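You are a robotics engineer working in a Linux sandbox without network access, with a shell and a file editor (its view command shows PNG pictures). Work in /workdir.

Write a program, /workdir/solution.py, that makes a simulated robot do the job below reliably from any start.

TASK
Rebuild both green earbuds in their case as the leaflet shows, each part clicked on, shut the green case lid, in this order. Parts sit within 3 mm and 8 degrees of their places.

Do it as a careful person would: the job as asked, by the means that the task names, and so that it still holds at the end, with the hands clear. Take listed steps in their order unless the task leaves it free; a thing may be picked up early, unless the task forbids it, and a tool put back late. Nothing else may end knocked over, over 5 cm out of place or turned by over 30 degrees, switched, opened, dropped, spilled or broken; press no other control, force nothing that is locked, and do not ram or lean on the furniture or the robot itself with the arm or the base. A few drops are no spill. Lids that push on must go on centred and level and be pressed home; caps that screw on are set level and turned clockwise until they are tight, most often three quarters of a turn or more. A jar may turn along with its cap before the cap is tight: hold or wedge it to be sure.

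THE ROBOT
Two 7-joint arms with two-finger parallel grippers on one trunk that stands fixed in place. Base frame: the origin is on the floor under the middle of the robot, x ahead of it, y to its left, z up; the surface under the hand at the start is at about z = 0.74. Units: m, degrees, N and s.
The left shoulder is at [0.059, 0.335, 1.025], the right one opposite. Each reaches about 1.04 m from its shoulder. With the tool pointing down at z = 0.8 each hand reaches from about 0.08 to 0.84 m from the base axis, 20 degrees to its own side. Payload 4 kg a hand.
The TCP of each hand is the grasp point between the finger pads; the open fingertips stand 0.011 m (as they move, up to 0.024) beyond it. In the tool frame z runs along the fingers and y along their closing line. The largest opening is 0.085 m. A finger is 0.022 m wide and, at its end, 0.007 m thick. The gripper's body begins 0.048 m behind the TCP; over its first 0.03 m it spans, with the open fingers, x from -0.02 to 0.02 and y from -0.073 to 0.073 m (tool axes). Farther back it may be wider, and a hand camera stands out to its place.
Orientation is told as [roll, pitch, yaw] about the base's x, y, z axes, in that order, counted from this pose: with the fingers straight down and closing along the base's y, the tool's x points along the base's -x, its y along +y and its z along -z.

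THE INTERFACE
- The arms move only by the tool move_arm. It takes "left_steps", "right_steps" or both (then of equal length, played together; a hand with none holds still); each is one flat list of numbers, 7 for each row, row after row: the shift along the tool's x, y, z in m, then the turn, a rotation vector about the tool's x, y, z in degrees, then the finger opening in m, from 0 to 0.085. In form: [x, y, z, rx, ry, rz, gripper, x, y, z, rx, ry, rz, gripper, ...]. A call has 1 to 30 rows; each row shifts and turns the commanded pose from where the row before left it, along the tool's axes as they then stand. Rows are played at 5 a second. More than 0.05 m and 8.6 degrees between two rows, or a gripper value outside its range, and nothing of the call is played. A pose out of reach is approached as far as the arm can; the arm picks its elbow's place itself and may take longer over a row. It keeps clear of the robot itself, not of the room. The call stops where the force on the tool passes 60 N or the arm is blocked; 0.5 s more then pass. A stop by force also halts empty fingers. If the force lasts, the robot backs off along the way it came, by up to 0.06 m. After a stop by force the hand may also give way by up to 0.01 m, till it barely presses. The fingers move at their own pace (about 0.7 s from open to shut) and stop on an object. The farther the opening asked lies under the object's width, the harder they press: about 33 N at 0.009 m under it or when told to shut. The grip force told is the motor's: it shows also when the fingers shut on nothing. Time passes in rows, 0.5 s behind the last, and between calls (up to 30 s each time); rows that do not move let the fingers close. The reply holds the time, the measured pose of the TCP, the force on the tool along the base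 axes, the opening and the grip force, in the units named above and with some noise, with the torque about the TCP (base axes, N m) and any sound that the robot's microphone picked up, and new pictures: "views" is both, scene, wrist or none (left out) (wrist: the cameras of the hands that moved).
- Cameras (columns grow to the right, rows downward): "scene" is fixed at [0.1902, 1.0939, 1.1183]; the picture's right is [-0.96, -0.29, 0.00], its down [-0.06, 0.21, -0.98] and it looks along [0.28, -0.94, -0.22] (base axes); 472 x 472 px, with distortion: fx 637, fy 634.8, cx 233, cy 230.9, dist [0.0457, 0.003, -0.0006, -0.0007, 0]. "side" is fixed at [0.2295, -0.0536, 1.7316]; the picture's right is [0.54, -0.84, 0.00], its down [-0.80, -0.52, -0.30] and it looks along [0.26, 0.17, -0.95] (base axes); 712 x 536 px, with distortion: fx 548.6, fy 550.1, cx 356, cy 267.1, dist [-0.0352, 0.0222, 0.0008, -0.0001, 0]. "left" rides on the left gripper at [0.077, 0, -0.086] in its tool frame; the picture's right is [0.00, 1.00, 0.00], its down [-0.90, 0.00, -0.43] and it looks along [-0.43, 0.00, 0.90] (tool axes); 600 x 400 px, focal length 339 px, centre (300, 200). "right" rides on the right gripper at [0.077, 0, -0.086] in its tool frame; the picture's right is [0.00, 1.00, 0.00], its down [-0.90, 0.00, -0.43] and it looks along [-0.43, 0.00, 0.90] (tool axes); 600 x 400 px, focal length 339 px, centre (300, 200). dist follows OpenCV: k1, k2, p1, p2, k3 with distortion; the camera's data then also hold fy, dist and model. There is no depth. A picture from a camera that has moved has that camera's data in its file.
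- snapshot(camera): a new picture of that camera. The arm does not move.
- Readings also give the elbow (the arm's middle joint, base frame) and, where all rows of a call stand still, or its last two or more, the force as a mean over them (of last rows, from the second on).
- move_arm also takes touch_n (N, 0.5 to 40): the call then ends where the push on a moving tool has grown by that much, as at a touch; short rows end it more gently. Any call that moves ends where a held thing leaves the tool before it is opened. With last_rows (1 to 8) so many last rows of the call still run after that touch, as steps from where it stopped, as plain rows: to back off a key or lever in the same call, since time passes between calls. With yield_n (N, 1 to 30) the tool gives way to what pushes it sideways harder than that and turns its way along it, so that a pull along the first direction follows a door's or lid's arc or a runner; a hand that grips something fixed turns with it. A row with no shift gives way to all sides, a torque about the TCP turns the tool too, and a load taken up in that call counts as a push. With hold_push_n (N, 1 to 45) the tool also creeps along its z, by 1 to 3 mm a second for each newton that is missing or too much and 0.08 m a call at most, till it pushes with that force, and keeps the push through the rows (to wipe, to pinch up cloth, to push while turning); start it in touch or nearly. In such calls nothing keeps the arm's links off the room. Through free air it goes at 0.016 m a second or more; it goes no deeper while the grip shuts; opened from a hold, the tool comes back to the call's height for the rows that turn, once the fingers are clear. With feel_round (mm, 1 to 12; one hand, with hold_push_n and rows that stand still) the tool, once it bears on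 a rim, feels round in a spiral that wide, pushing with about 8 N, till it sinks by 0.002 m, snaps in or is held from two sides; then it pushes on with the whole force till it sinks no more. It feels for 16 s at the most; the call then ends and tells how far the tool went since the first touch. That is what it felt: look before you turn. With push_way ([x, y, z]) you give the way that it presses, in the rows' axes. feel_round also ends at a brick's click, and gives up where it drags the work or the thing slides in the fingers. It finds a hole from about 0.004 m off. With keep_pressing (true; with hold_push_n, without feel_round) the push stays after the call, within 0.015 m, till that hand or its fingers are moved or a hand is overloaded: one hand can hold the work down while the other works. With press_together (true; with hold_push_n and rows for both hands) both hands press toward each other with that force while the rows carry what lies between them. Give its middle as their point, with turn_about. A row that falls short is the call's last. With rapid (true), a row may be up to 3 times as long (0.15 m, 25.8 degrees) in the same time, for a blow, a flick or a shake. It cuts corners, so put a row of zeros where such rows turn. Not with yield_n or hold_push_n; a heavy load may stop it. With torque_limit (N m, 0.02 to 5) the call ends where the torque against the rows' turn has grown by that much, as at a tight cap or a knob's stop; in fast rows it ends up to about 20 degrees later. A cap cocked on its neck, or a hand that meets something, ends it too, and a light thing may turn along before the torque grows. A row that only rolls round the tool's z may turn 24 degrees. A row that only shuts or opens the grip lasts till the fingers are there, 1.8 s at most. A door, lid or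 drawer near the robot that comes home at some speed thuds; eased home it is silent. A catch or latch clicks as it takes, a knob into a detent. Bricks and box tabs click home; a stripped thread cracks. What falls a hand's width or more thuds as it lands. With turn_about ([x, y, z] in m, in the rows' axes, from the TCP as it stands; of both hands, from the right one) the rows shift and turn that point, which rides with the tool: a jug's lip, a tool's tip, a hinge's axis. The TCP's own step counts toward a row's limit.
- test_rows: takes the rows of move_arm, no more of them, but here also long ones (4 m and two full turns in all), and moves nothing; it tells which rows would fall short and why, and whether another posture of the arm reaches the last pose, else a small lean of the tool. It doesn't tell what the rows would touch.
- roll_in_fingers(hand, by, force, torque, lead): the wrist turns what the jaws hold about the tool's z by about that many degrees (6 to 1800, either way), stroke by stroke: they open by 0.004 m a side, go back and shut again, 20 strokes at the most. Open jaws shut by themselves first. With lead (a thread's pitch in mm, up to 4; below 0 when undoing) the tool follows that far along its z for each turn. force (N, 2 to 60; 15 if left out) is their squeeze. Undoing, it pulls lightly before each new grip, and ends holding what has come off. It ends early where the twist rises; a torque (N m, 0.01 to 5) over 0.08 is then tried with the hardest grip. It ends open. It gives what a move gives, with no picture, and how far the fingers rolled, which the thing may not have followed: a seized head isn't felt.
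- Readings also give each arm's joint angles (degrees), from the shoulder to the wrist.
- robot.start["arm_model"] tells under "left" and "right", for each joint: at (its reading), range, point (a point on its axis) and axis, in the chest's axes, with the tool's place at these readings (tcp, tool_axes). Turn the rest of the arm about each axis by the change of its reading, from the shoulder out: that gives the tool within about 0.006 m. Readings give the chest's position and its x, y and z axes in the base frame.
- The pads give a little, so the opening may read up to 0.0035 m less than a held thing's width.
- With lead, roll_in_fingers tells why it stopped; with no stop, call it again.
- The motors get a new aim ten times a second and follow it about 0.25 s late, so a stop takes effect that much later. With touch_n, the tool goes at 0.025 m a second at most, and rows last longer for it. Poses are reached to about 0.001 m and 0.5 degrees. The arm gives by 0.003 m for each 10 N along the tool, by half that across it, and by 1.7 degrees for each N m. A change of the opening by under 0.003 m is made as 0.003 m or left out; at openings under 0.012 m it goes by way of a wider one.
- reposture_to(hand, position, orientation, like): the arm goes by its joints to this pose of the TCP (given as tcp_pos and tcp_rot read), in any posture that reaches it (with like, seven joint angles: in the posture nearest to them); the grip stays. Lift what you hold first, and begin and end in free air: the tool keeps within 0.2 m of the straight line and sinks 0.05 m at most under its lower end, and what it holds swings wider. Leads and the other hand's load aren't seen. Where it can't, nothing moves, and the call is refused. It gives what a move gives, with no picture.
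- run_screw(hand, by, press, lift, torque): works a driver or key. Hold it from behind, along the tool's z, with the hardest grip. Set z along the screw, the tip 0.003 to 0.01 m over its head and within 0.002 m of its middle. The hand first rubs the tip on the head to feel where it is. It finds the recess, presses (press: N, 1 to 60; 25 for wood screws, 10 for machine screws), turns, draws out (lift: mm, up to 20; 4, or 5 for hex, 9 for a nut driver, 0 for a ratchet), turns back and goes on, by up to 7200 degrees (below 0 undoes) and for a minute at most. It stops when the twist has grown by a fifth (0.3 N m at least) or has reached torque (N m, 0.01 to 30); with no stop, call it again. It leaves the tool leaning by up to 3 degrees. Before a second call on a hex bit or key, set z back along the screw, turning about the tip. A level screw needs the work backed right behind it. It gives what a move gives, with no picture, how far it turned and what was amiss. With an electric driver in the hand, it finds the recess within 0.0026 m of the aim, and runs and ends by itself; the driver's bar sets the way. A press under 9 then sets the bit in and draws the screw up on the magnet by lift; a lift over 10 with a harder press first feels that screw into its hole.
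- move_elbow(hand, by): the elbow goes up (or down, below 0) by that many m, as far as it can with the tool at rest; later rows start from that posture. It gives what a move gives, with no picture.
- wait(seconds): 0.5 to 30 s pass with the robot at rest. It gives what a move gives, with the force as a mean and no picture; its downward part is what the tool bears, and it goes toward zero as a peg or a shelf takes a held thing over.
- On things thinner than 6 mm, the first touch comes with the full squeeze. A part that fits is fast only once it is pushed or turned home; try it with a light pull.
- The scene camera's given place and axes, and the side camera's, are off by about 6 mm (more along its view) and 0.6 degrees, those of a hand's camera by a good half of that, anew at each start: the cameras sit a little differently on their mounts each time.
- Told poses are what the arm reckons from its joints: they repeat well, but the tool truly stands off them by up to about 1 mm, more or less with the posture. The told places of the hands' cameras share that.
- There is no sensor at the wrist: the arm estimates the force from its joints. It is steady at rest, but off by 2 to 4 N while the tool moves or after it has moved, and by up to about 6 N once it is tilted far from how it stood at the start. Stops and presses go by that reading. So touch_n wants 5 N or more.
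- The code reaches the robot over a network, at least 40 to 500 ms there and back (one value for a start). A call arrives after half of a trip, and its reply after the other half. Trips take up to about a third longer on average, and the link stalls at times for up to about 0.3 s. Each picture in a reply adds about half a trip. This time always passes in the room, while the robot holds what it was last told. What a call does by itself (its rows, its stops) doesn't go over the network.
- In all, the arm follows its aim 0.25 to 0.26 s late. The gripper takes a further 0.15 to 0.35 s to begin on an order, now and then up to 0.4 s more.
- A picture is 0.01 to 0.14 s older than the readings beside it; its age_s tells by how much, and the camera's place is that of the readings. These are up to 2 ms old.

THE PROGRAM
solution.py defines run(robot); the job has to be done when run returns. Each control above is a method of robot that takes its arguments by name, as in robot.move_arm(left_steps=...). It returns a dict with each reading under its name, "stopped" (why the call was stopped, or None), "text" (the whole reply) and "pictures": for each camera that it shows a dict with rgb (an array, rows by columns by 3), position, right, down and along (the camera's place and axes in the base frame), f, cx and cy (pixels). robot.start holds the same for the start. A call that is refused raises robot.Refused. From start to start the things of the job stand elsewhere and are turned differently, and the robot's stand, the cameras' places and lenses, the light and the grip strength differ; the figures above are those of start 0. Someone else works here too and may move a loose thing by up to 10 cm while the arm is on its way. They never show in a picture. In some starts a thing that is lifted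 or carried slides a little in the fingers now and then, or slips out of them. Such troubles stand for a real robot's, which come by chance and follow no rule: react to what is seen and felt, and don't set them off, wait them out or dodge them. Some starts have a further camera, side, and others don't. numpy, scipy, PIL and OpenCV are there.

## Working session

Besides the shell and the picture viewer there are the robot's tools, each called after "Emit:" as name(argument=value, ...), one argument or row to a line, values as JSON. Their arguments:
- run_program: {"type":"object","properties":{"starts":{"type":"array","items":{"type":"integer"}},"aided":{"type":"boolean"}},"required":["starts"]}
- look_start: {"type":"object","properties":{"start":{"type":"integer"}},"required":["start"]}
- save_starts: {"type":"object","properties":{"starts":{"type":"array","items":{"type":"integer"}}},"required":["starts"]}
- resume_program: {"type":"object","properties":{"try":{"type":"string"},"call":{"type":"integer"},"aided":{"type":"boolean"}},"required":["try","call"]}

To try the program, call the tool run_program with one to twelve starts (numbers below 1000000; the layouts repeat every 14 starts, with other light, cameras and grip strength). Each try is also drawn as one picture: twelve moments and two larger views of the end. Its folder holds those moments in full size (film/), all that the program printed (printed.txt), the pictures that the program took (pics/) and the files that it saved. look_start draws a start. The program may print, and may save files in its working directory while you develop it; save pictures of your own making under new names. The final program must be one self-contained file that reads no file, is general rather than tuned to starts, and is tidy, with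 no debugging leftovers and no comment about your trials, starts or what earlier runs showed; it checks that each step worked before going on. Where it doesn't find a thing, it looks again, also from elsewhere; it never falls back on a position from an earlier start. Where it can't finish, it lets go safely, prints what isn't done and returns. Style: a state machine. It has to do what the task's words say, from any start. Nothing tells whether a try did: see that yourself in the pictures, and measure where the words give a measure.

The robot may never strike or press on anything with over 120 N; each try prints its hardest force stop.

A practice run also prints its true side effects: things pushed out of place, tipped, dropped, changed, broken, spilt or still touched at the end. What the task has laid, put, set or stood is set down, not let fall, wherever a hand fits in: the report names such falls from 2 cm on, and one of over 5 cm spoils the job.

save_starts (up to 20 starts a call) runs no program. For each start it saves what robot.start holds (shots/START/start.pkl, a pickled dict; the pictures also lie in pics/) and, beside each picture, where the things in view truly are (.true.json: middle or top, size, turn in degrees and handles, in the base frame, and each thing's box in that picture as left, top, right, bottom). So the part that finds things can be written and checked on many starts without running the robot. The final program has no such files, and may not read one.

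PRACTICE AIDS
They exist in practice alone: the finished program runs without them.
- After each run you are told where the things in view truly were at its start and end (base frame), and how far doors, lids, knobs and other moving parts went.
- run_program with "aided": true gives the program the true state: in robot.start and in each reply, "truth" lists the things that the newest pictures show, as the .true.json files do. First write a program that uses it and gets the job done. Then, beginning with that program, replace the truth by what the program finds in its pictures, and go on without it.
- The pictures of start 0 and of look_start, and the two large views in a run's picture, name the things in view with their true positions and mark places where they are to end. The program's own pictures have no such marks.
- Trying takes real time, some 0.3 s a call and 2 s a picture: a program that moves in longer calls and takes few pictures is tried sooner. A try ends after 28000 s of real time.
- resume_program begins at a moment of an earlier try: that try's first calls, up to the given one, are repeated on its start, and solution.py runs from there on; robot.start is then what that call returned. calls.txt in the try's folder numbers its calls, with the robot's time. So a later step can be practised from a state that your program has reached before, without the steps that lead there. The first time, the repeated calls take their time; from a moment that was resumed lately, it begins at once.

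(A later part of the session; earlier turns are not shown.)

View /workdir/v/leaf.png

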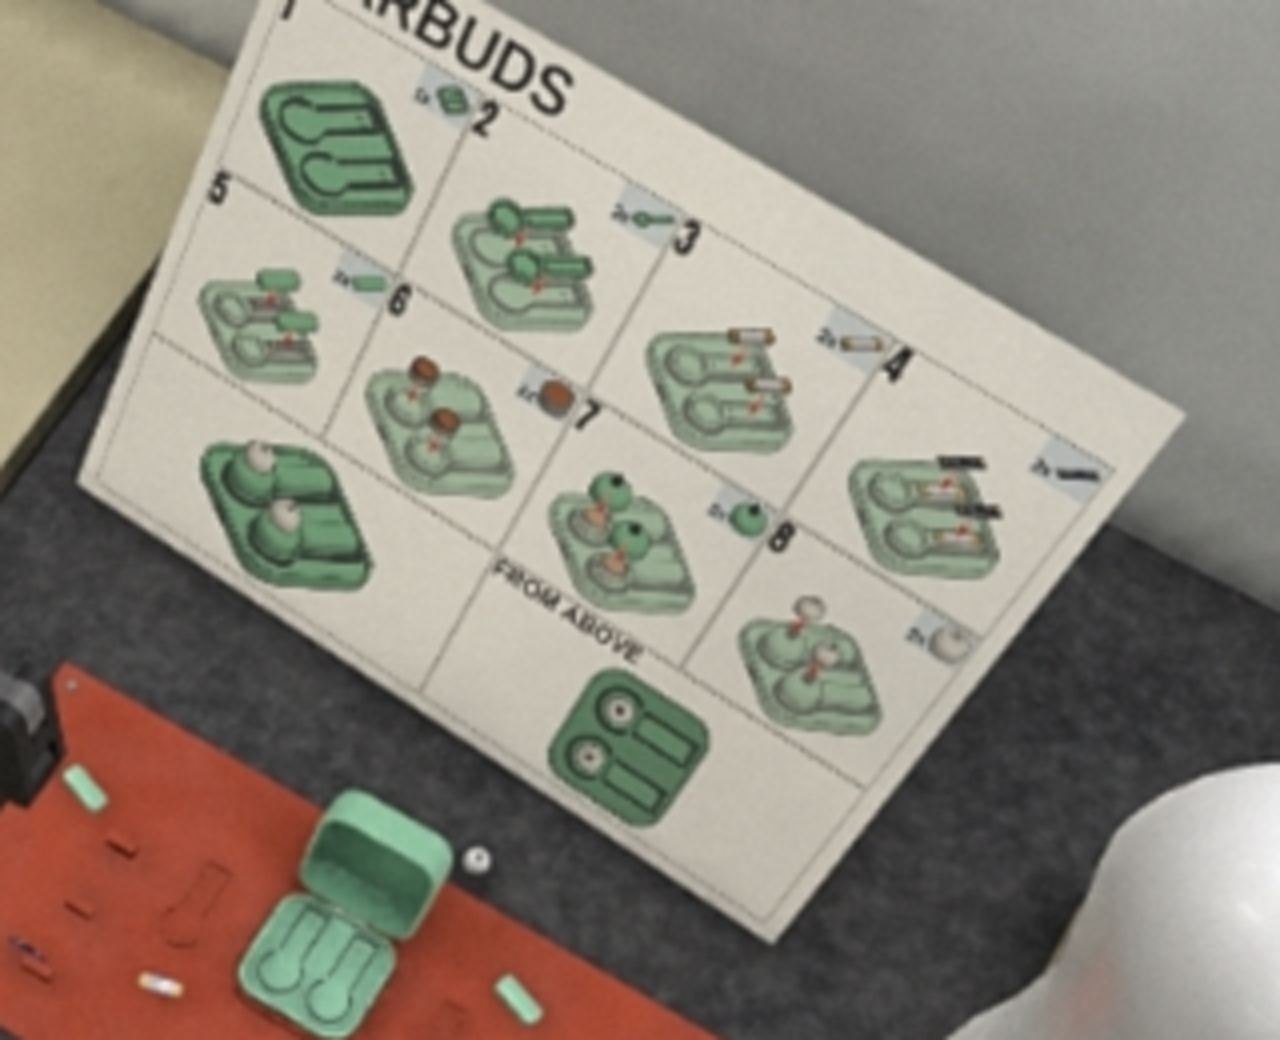

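View /workdir/v/all_left.png

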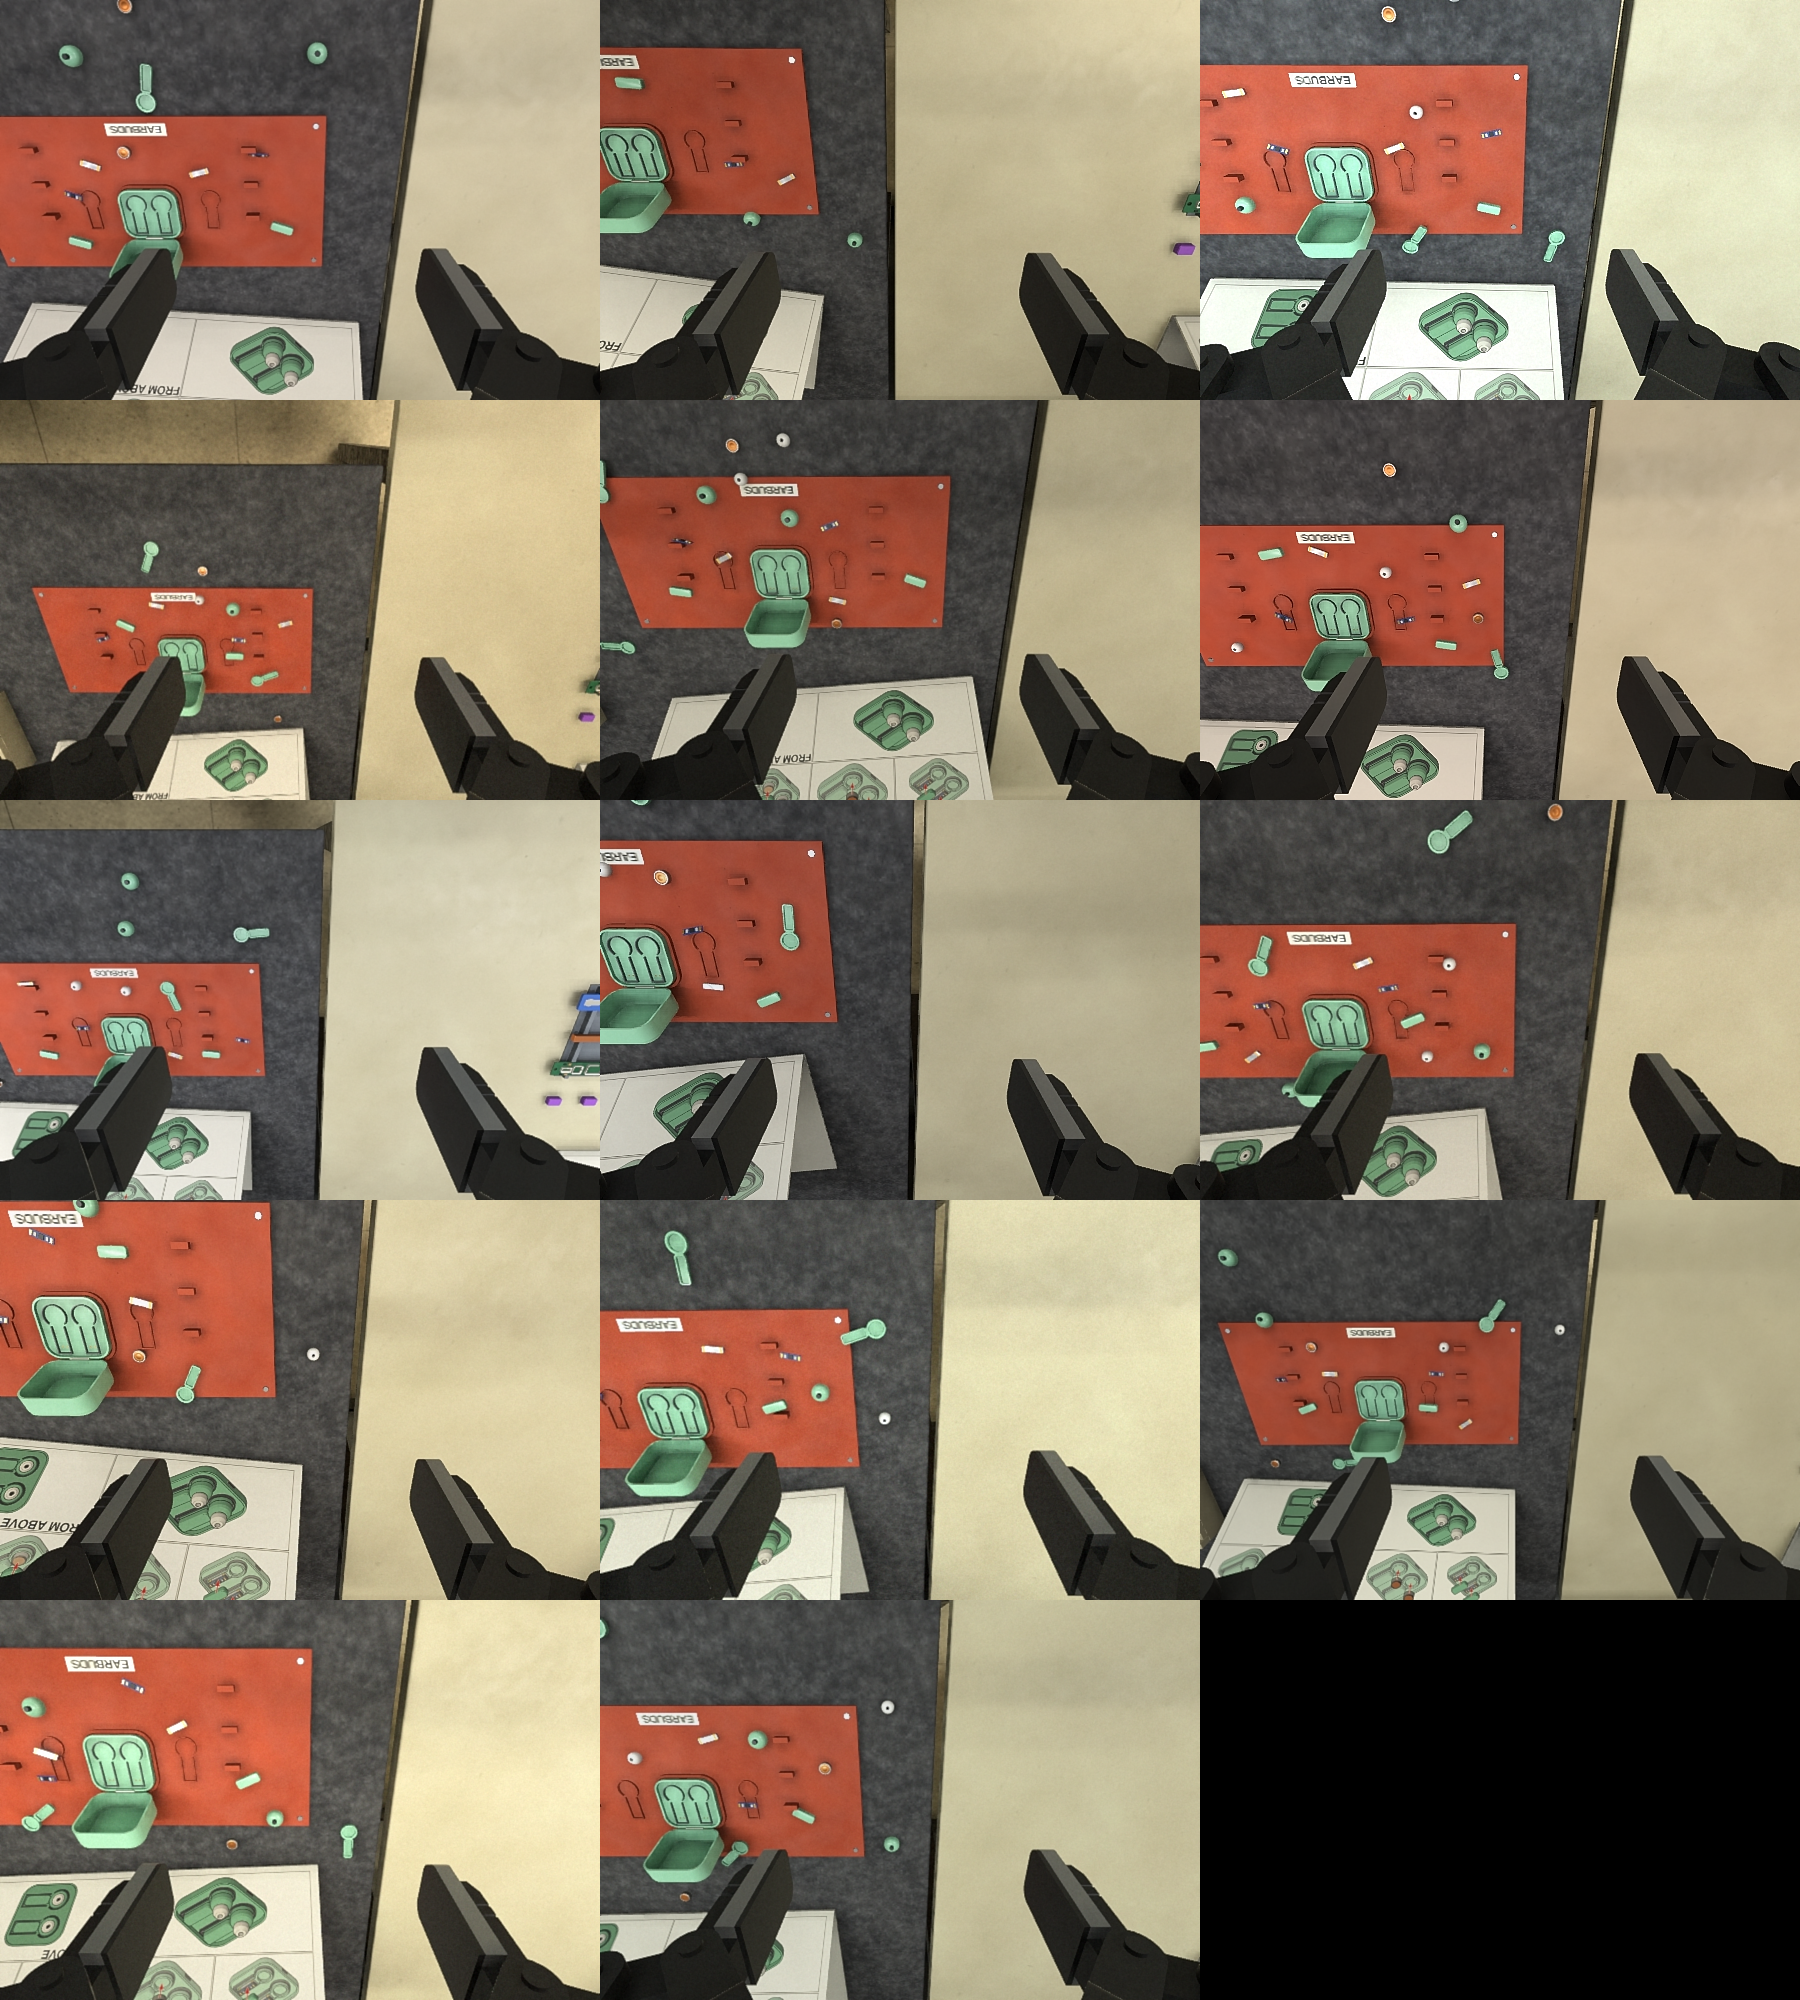

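View /workdir/v/all_right.png

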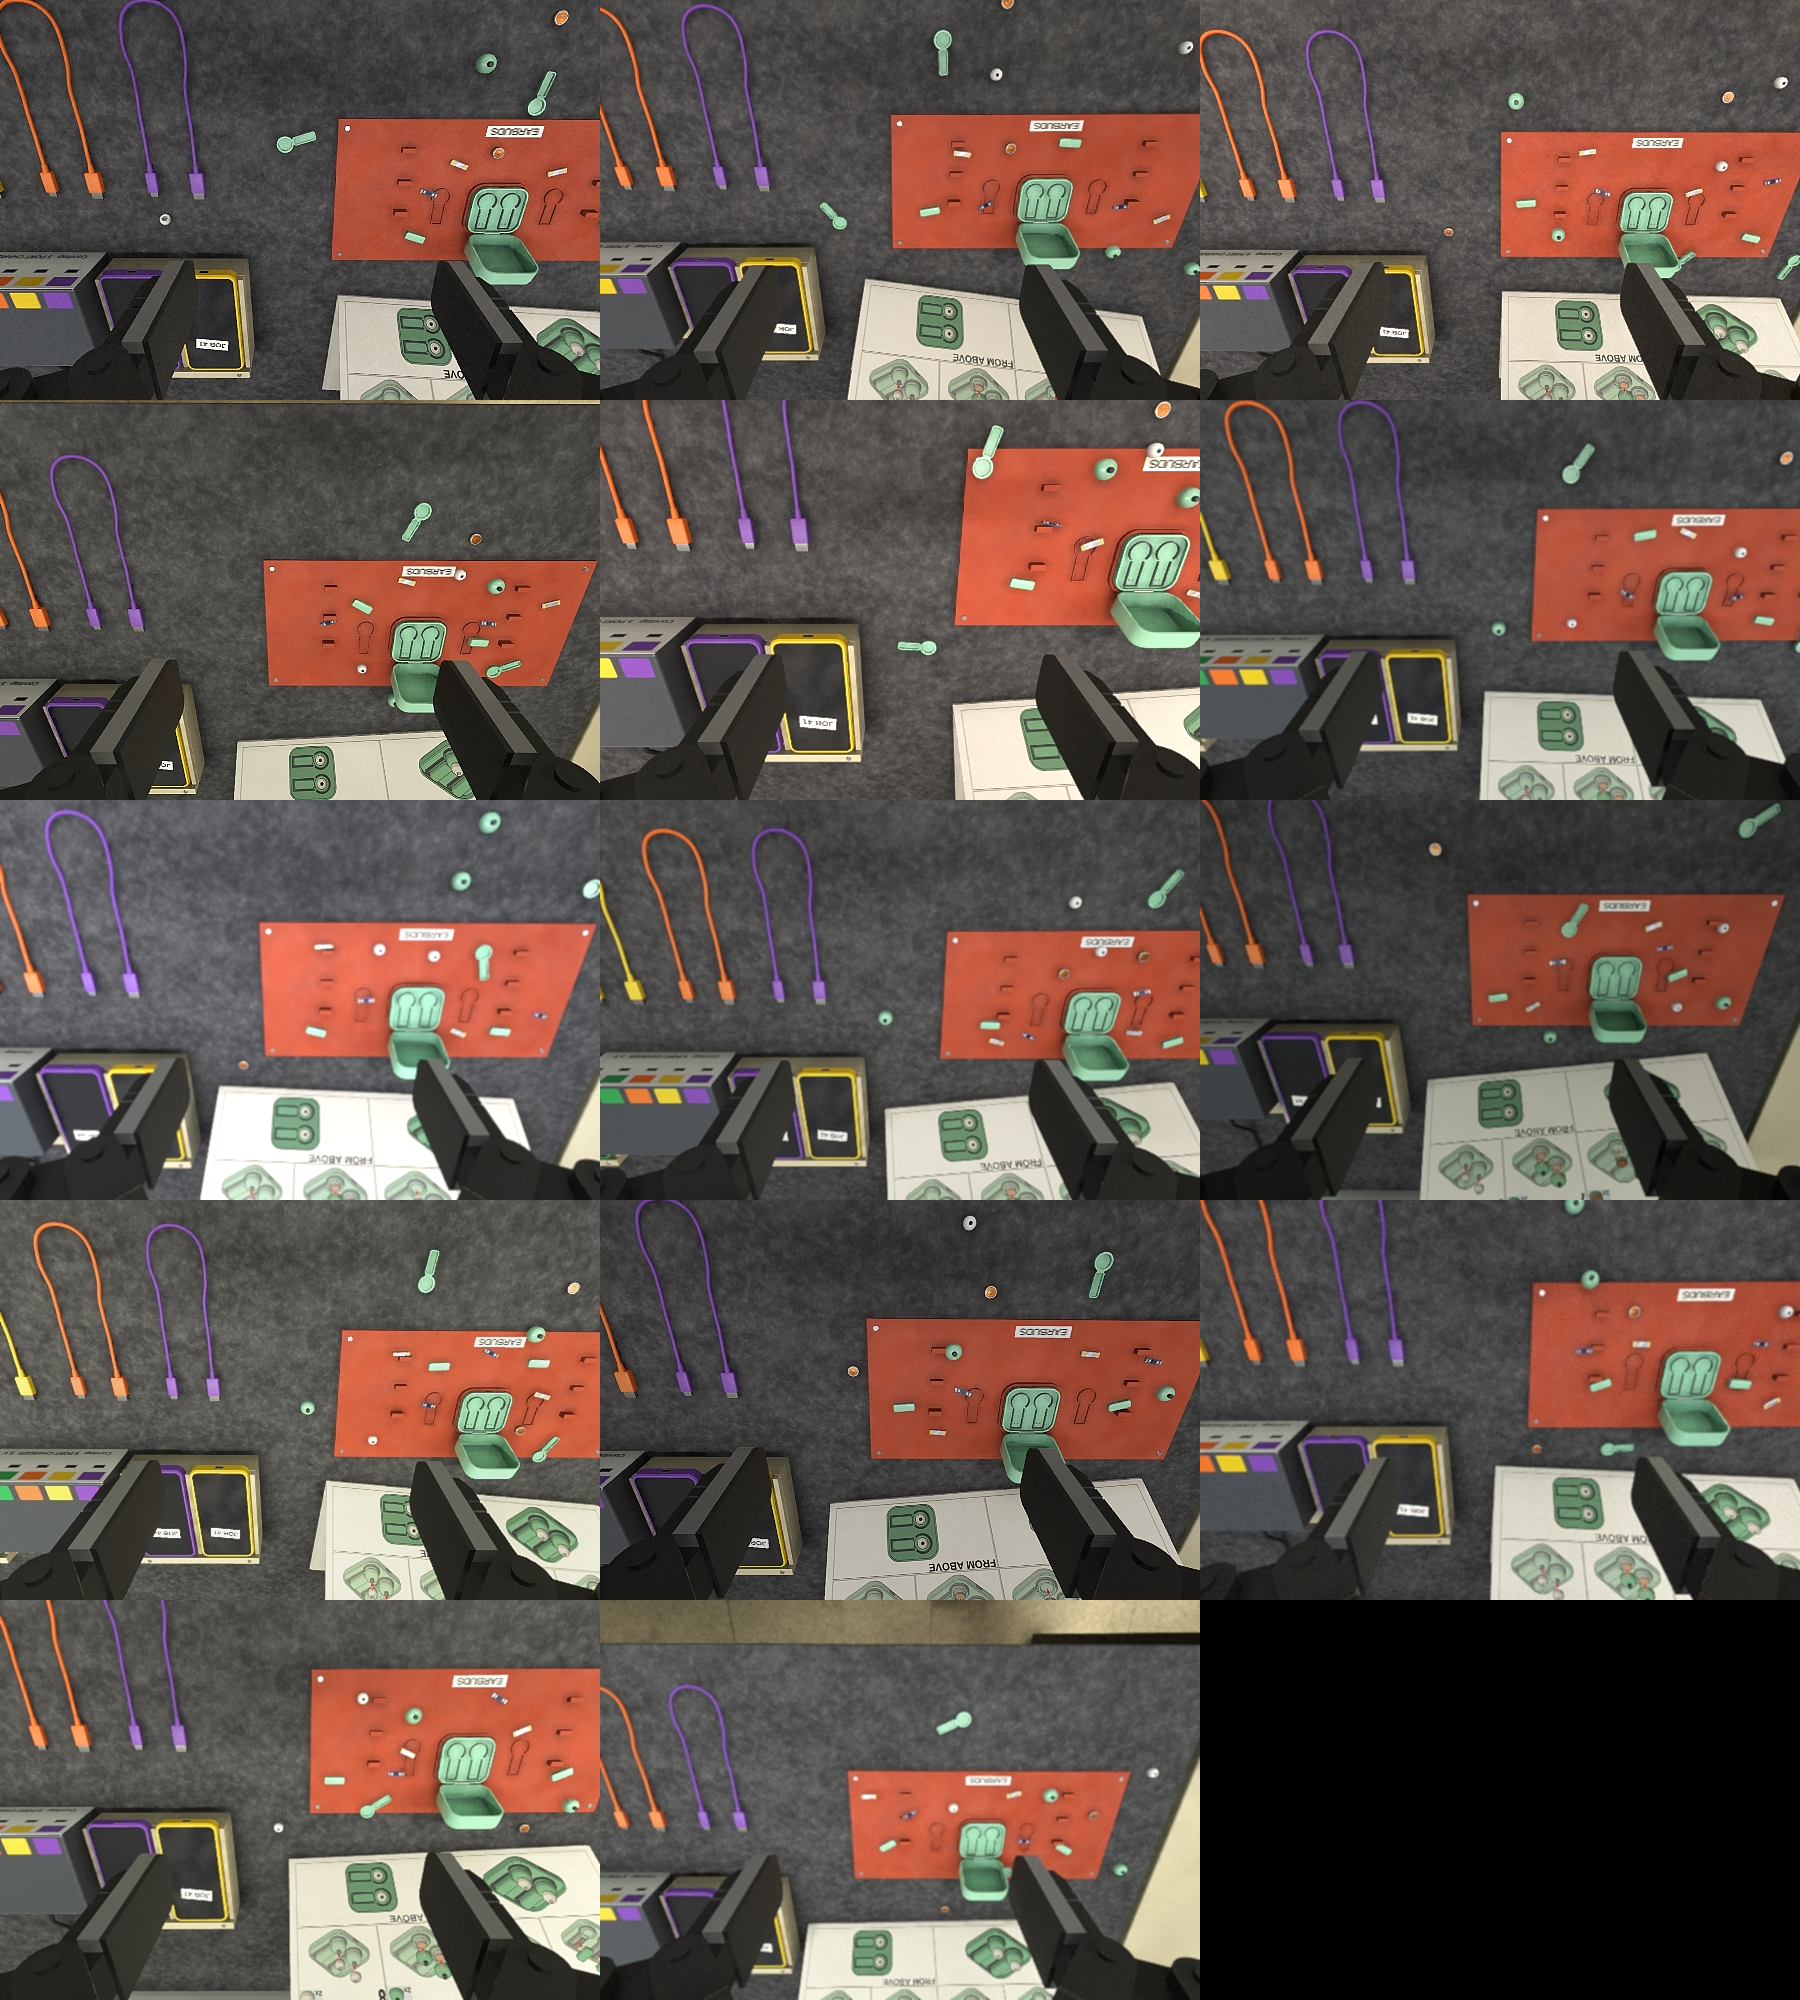

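```bash
cd /workdir; mkdir -p dev; cat > dev/base.py <<'E'
import numpy as np, cv2, pickle, json
from scipy.spatial.transform import Rotation as Rot
R0=np.diag([-1.,1.,-1.])
def rpy(r,p,y): return Rot.from_euler('xyz',[r,p,y],degrees=True).as_matrix()@R0
class Arm:
    def __init__(s,robot,side):
        s.robot=robot; s.side=side; s.read(robot.start); s.grip=0.085
    def read(s,r):
        s.r=r; s.p=np.array(r[s.side+'_tcp_pos']); s.R=rpy(*r[s.side+'_tcp_rot'])
    def rows(s,p,R,grip,step=0.04,ang=8):
        d=np.array(p)-s.p; rv=Rot.from_matrix(s.R.T@R).as_rotvec()
        n=max(1,int(np.ceil(max(np.linalg.norm(d)/step,np.degrees(np.linalg.norm(rv))/ang))))
        out=[]
        for i in range(n):
            Ri=s.R@Rot.from_rotvec(rv*i/n).as_matrix()
            out.append(list(Ri.T@d/n)+list(np.degrees(rv)/n)+[grip])
        return out
    def go(s,p,R=None,grip=None,step=0.04,**kw):
        if R is None: R=s.R
        if grip is not None: s.grip=grip
        rows=s.rows(p,R,s.grip,step)
        while rows:
            ch,rows=rows[:30],rows[30:]
            k=dict(kw)
            if rows: k.pop('views',None)
            r=s.robot.move_arm(**{s.side+'_steps':[float(v) for row in ch for v in row]},**k)
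            s.read(r)
            if r['stopped']: print('STOP',r['stopped']); break
        return r
    def cam_to(s,target,dist,R,**kw):
        along=R@np.array([-0.428,0,0.9038]); c=np.array(target)-dist*along
        p=c-R@np.array([0.077,0,-0.086])
        return s.go(p,R,**kw)
E
cat dev/base.py > solution.py; cat >> solution.py <<'E'
def run(robot):
    T=robot.start['truth']
    print(json.dumps(T)[:600])
    things=T['things'] if isinstance(T,dict) else T
    L=Arm(robot,'left'); Rr=Arm(robot,'right')
    Rr.go(Rr.p+[0,-0.1,0.05])
    lid=[t for t in things if t['name']=='green case lid'][0]
    c=np.array(lid['pivot'])+[-0.03,0,0]
    # leaflet
    for dy in (0.1,0,-0.1):
        for z,x in ((0.90,0.62),(0.95,0.66)):
            r=L.go([x,0.03+dy,z],rpy(0,-35,0),views='wrist')
    print(r['text'])
    L.go([0.55,0.05,0.92],rpy(0,0,0))
    for h in (0.12,0.07):
        L.go(c+[-0.01,0,h],rpy(0,0,0),views='wrist')
    L.go(c+[-0.04,0,0.03],rpy(0,0,0),views='wrist')
    L.go(c+[-0.06,0,0.04],rpy(0,-30,0),views='wrist')
    L.go(c+[-0.0,0,0.12],rpy(0,0,0))
    L.go(c+[-0.0,0.02,0.12],rpy(0,0,-90))
    L.go(c+[-0.0,0.02,0.04],rpy(0,0,-90),views='wrist')
    L.go(c+[-0.0,0.06,0.04],rpy(0,-30,-90),views='wrist')
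    L.go(c+[-0.0,0.02,0.12],rpy(0,0,0))
    for t in things:
        if 'size' in t and 'plug' not in t['name'] and t['centre'][1]>-0.1 and t['centre'][0]<0.66:
            p=np.array(t['centre'])
            L.go([L.p[0],L.p[1],0.84])
            L.go([p[0]+0.0,p[1],0.84],rpy(0,0,0))
            r=L.go([p[0]+0.0,p[1],0.775],rpy(0,0,0),views='wrist')
            print(t)
    L.go([L.p[0],L.p[1],0.9])
    for g in (0.03,0.015,0.008,0.0):
        r=L.go(L.p,grip=g); r=L.go(L.p,views='wrist'); print(r['left_opening'])
E
```

```text
(no output)
```

Emit:
run_program(
  starts=[0],
  aided=true,
)

```text
start 0: the program ran to its end; ended at 79 s after 59 calls; force stops 0; side effects: none; picture: runs/002_start0/film.png
truly, at the start (base frame, m): earbud body middle [0.527, -0.205, 0.742], turned -73.0 degrees; earbud body middle [0.477, 0.048, 0.742], turned -10.0 degrees; stick battery middle [0.561, 0.088, 0.746], turned -75.0 degrees; stem board middle [0.542, 0.151, 0.747], turned -94.0 degrees; stem lid middle [0.628, 0.173, 0.747], turned -110.0 degrees; earbud speaker middle [0.408, 0.044, 0.743], turned 81.0 degrees; earbud dome middle [0.446, 0.21, 0.747], turned 99.0 degrees; soft ear tip middle [0.625, -0.362, 0.745], turned -28.0 degrees; stick battery middle [0.553, -0.024, 0.746], turned -110.0 degrees; stem board middle [0.587, -0.052, 0.747], turned -106.0 degrees; stem lid middle [0.647, -0.059, 0.747], turned -109.0 degrees; earbud speaker middle [0.538, 0.015, 0.747], turned -101.0 degrees; earbud dome middle [0.448, -0.016, 0.747], turned -56.0 degrees; soft ear tip middle [0.701, -0.007, 0.744], turned 163.0 degrees; green case lid middle [0.661, 0.03, 0.777], turned to 106.0 degrees (shut 0.0, open 106.0); purple wide plug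 middle [0.58, -0.318, 0.744], turned -90.0 degrees
truly, at the end (base frame, m): earbud body middle [0.527, -0.205, 0.742], turned -73.0 degrees; earbud body middle [0.477, 0.048, 0.742], turned -10.0 degrees; stick battery middle [0.561, 0.088, 0.746], turned -75.0 degrees; stem board middle [0.542, 0.151, 0.747], turned -94.0 degrees; stem lid middle [0.628, 0.173, 0.747], turned -110.0 degrees; earbud speaker middle [0.408, 0.044, 0.743], turned 81.0 degrees; earbud dome middle [0.446, 0.21, 0.747], turned 99.0 degrees; soft ear tip middle [0.625, -0.362, 0.745], turned -28.0 degrees; stick battery middle [0.553, -0.024, 0.746], turned -110.0 degrees; stem board middle [0.587, -0.052, 0.747], turned -106.0 degrees; stem lid middle [0.647, -0.059, 0.747], turned -109.0 degrees; earbud speaker middle [0.538, 0.015, 0.747], turned -101.0 degrees; earbud dome middle [0.448, -0.016, 0.747], turned -56.0 degrees; soft ear tip middle [0.701, -0.007, 0.744], turned 163.0 degrees; green case lid middle [0.661, 0.03, 0.777], turned to 106.0 degrees (shut 0.0, open 106.0); green earbud case middle [0.608, 0.03, 0.748], turned -90.0 degrees
truly, parts that move: green case lid turns from 0 (shut) to 106 (open) degrees: 106 at the start, 104.6 to 106 on the way, 106 at the end
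board", "centre": [0.542, 0.151, 0.747], "size": [0.021, 0.006, 0.002], "yaw": -94.0, "tilt": 54, "foot_top_z": [0.744, 0.75]}, {"name": "stem lid", "c
time: 8.9
left_tcp_pos: [0.6598, -0.0701, 0.9495]
left_tcp_rot: [0.1, -34.9, -0.2]
left_wrist_force: [-1.4, -1.5, -0.4]
left_moment: [0.1, -0.23, 0.25]
left_opening: 0.0851
left_grip_force: 0.1
left_joint angles: [35.9, 45.2, -14.9, 68.6, 47.0, 49.6, 110.1]
left_elbow: [0.3041, 0.16, 1.3231]
right_tcp_pos: [0.5067, -0.2955, 1.0684]
right_tcp_rot: [0.0, 0.0, 0.0]
right_wrist_force: [0.0, 2.7, -1.0]
right_moment: [-0.39, 0.22, 0.05]
right_opening: 0.0851
right_grip_force: 0.0
right_joint angles: [-26.0, 25.8, -48.4, 78.0, 19.1, 84.5, 158.7]
right_elbow: [0.2169, -0.4148, 1.4059]
left joints allow a turn about the tool's z of: [70.0, -350.0]
chest position: [0.0, -0.0002, 1.025]
chest axes: [[1.0, 0.0, 0.0], [0.0, 1.0, 0.0], [0.0, 0.0, 1.0]]
{'name': 'earbud body', 'centre': [0.477, 0.048, 0.742], 'size': [0.044, 0.018, 0.005], 'yaw': -10.0, 'tilt': 0, 'foot_top_z': [0.74, 0.745]}
{'name': 'stick battery', 'centre': [0.561, 0.088, 0.746], 'size': [0.021, 0.006, 0.004], 'yaw': -75.0, 'tilt': 0, 'foot_top_z': [0.744, 0.748]}
{'name': 'stem board', 'centre': [0.542, 0.151, 0.747], 'size': [0.021, 0.006, 0.002], 'yaw': -94.0, 'tilt': 54, 'foot_top_z': [0.744, 0.75]}
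{'name': 'stem lid', 'centre': [0.628, 0.173, 0.747], 'size': [0.025, 0.01, 0.006], 'yaw': -110.0, 'tilt': 0, 'foot_top_z': [0.744, 0.749]}
{'name': 'earbud speaker', 'centre': [0.408, 0.044, 0.743], 'size': [0.012, 0.012, 0.006], 'yaw': 81.0, 'tilt': 0, 'foot_top_z': [0.74, 0.746]}
{'name': 'earbud dome', 'centre': [0.446, 0.21, 0.747], 'size': [0.018, 0.018, 0.013], 'yaw': 99.0, 'tilt': 0, 'foot_top_z': [0.74, 0.753]}
{'name': 'stick battery', 'centre': [0.553, -0.024, 0.746], 'size': [0.021, 0.006, 0.004], 'yaw': -110.0, 'tilt': 0, 'foot_top_z': [0.744, 0.748]}
{'name': 'stem board', 'centre': [0.587, -0.052, 0.747], 'size': [0.021, 0.006, 0.002], 'yaw': -106.0, 'tilt': 9, 'foot_top_z': [0.744, 0.749]}
{'name': 'stem lid', 'centre': [0.647, -0.059, 0.747], 'size': [0.025, 0.01, 0.006], 'yaw': -109.0, 'tilt': 0, 'foot_top_z': [0.744, 0.749]}
{'name': 'earbud speaker', 'centre': [0.538, 0.015, 0.747], 'size': [0.012, 0.012, 0.006], 'yaw': -101.0, 'tilt': 0, 'foot_top_z': [0.744, 0.75]}
{'name': 'earbud dome', 'centre': [0.448, -0.016, 0.747], 'size': [0.018, 0.018, 0.013], 'yaw': -56.0, 'tilt': 0, 'foot_top_z': [0.74, 0.753]}
0.0301
0.0151
0.0085
0.0
```

```bash
cd /workdir; ls runs/002_start0 runs/002_start0/pics | head -80; head -20 runs/002_start0/calls.txt; head -c 300 runs/002_start0/printed.txt
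cat > dev/mos.py <<'E'
import sys,cv2,numpy as np
def mos(files,out,cols=3,scale=1,crop=None):
    ims=[]
    for f in files:
        im=cv2.imread(f)
        if crop: im=im[crop[1]:crop[3],crop[0]:crop[2]]
        im=cv2.resize(im,None,fx=scale,fy=scale,interpolation=cv2.INTER_CUBIC if scale>1 else cv2.INTER_AREA)
        cv2.putText(im,f.split('/')[-1][:-4],(3,14),0,0.5,(0,255,255),1)
        ims.append(im)
    while len(ims)%cols: ims.append(np.zeros_like(ims[0]))
    cv2.imwrite(out,np.vstack([np.hstack(ims[i:i+cols]) for i in range(0,len(ims),cols)]))
E
python3 -c "
import sys,glob; sys.path.insert(0,'dev')
from mos import *
f=sorted(glob.glob('runs/002_start0/pics/*left.png'));print(f)
mos(f[:6],'v/a.png',2)
"
```

```text
runs/002_start0:
calls.txt
film
film.png
pics
printed.txt
solution.py

runs/002_start0/pics:
000_left.json
000_left.png
000_right.json
000_right.png
000_scene.json
000_scene.png
000_side.json
000_side.png
002_left.json
002_left.png
003_left.json
003_left.png
004_left.json
004_left.png
006_left.json
006_left.png
007_left.json
007_left.png
008_left.json
008_left.png
011_left.json
011_left.png
012_left.json
012_left.png
013_left.json
013_left.png
014_left.json
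014_left.png
018_left.json
018_left.png
019_left.json
019_left.png
024_left.json
024_left.png
028_left.json
028_left.png
031_left.json
031_left.png
035_left.json
035_left.png
039_left.json
039_left.png
042_left.json
042_left.png
046_left.json
046_left.png
050_left.json
050_left.png
053_left.json
053_left.png
057_left.json
057_left.png
061_left.json
061_left.png
065_left.json
065_left.png
067_left.json
067_left.png
070_left.json
070_left.png
072_left.json
072_left.png
1 1.4 s move_arm
2 3.1 s move_arm
3 4.1 s move_arm
4 5.5 s move_arm
5 6.7 s move_arm
6 7.9 s move_arm
7 8.9 s move_arm
8 10.7 s move_arm
9 11.7 s move_arm
10 12.7 s move_arm
11 13.7 s move_arm
12 15.4 s move_arm
13 17.2 s move_arm
14 20.2 s move_arm
15 21.0 s move_arm
16 21.8 s move_arm
17 24.0 s move_arm
18 24.8 s move_arm
19 26.2 s move_arm
20 27.1 s move_arm
[{"name": "earbud body", "centre": [0.527, -0.205, 0.742], "size": [0.044, 0.018, 0.005], "yaw": -73.0, "tilt": 0, "foot_top_z": [0.74, 0.745]}, {"name": "earbud body", "centre": [0.477, 0.048, 0.742], "size": [0.044, 0.018, 0.005], "yaw": -10.0, "tilt": 0, "foot_top_z": [0.74, 0.745]}, {"name": "st['runs/002_start0/pics/000_left.png', 'runs/002_start0/pics/002_left.png', 'runs/002_start0/pics/003_left.png', 'runs/002_start0/pics/004_left.png', 'runs/002_start0/pics/006_left.png', 'runs/002_start0/pics/007_left.png', 'runs/002_start0/pics/008_left.png', 'runs/002_start0/pics/011_left.png', 'runs/002_start0/pics/012_left.png', 'runs/002_start0/pics/013_left.png', 'runs/002_start0/pics/014_left.png', 'runs/002_start0/pics/018_left.png', 'runs/002_start0/pics/019_left.png', 'runs/002_start0/pics/024_left.png', 'runs/002_start0/pics/028_left.png', 'runs/002_start0/pics/031_left.png', 'runs/002_start0/pics/035_left.png', 'runs/002_start0/pics/039_left.png',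 'runs/002_start0/pics/042_left.png', 'runs/002_start0/pics/046_left.png', 'runs/002_start0/pics/050_left.png', 'runs/002_start0/pics/053_left.png', 'runs/002_start0/pics/057_left.png', 'runs/002_start0/pics/061_left.png', 'runs/002_start0/pics/065_left.png', 'runs/002_start0/pics/067_left.png', 'runs/002_start0/pics/070_left.png', 'runs/002_start0/pics/072_left.png']
```

View /workdir/v/a.png

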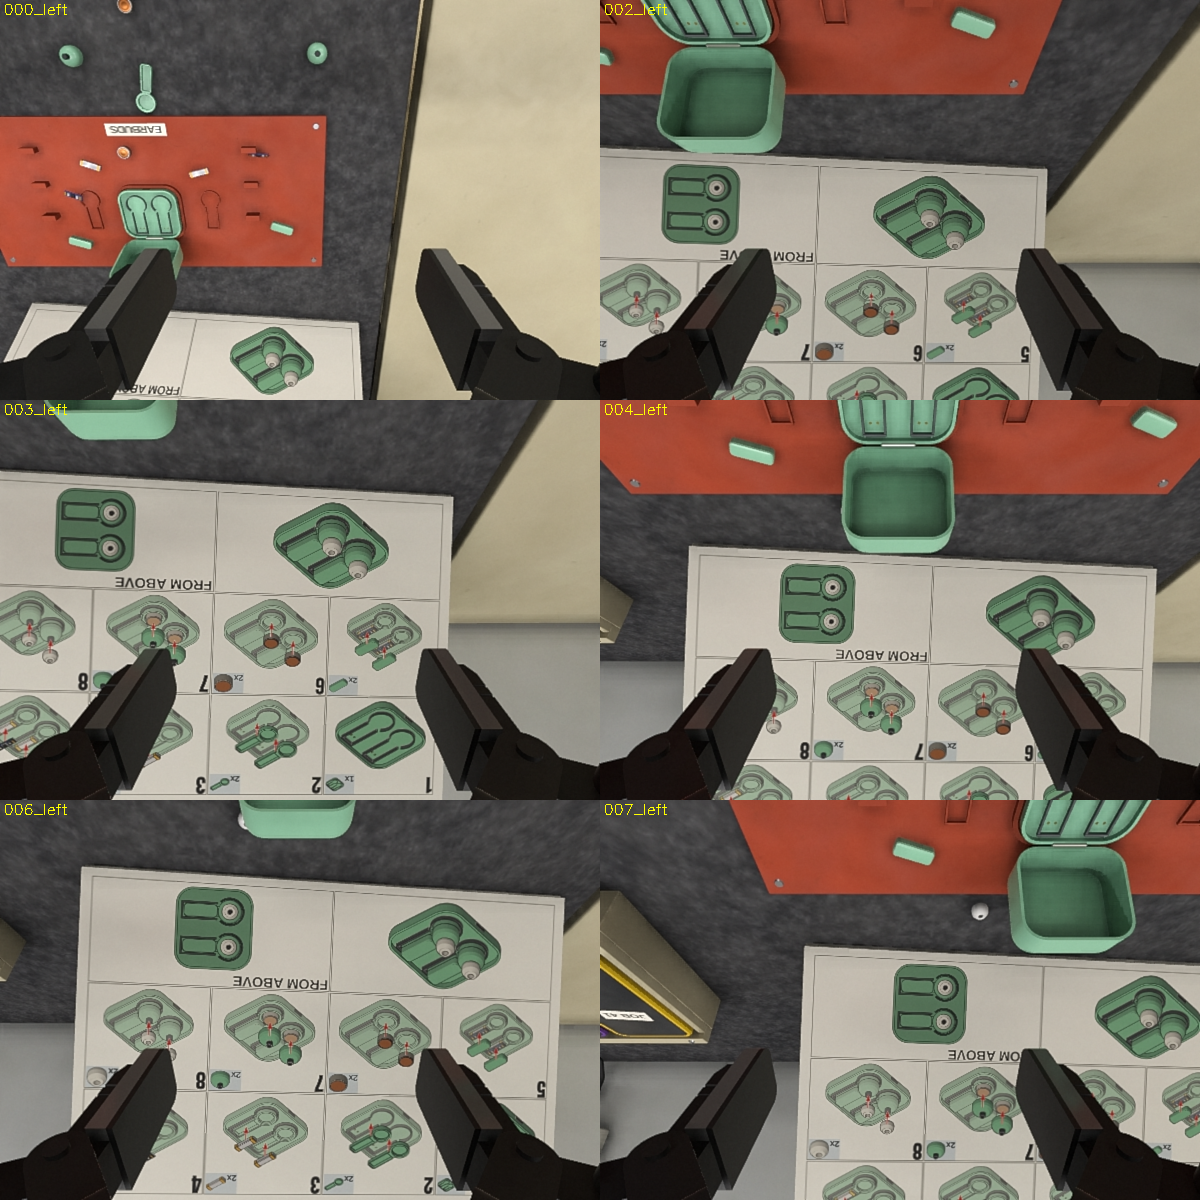

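```bash
cd /workdir; python3 -c "
import sys,glob; sys.path.insert(0,'dev')
from mos import *
f=sorted(glob.glob('runs/002_start0/pics/*left.png'))
mos(f[7:13],'v/a.png',2,scale=1.3)
mos(f[13:24],'v/b.png',4,scale=2.5,crop=(220,170,380,330))
mos(f[24:28],'v/c.png',2,scale=1)
"
```

```text
(no output)
```

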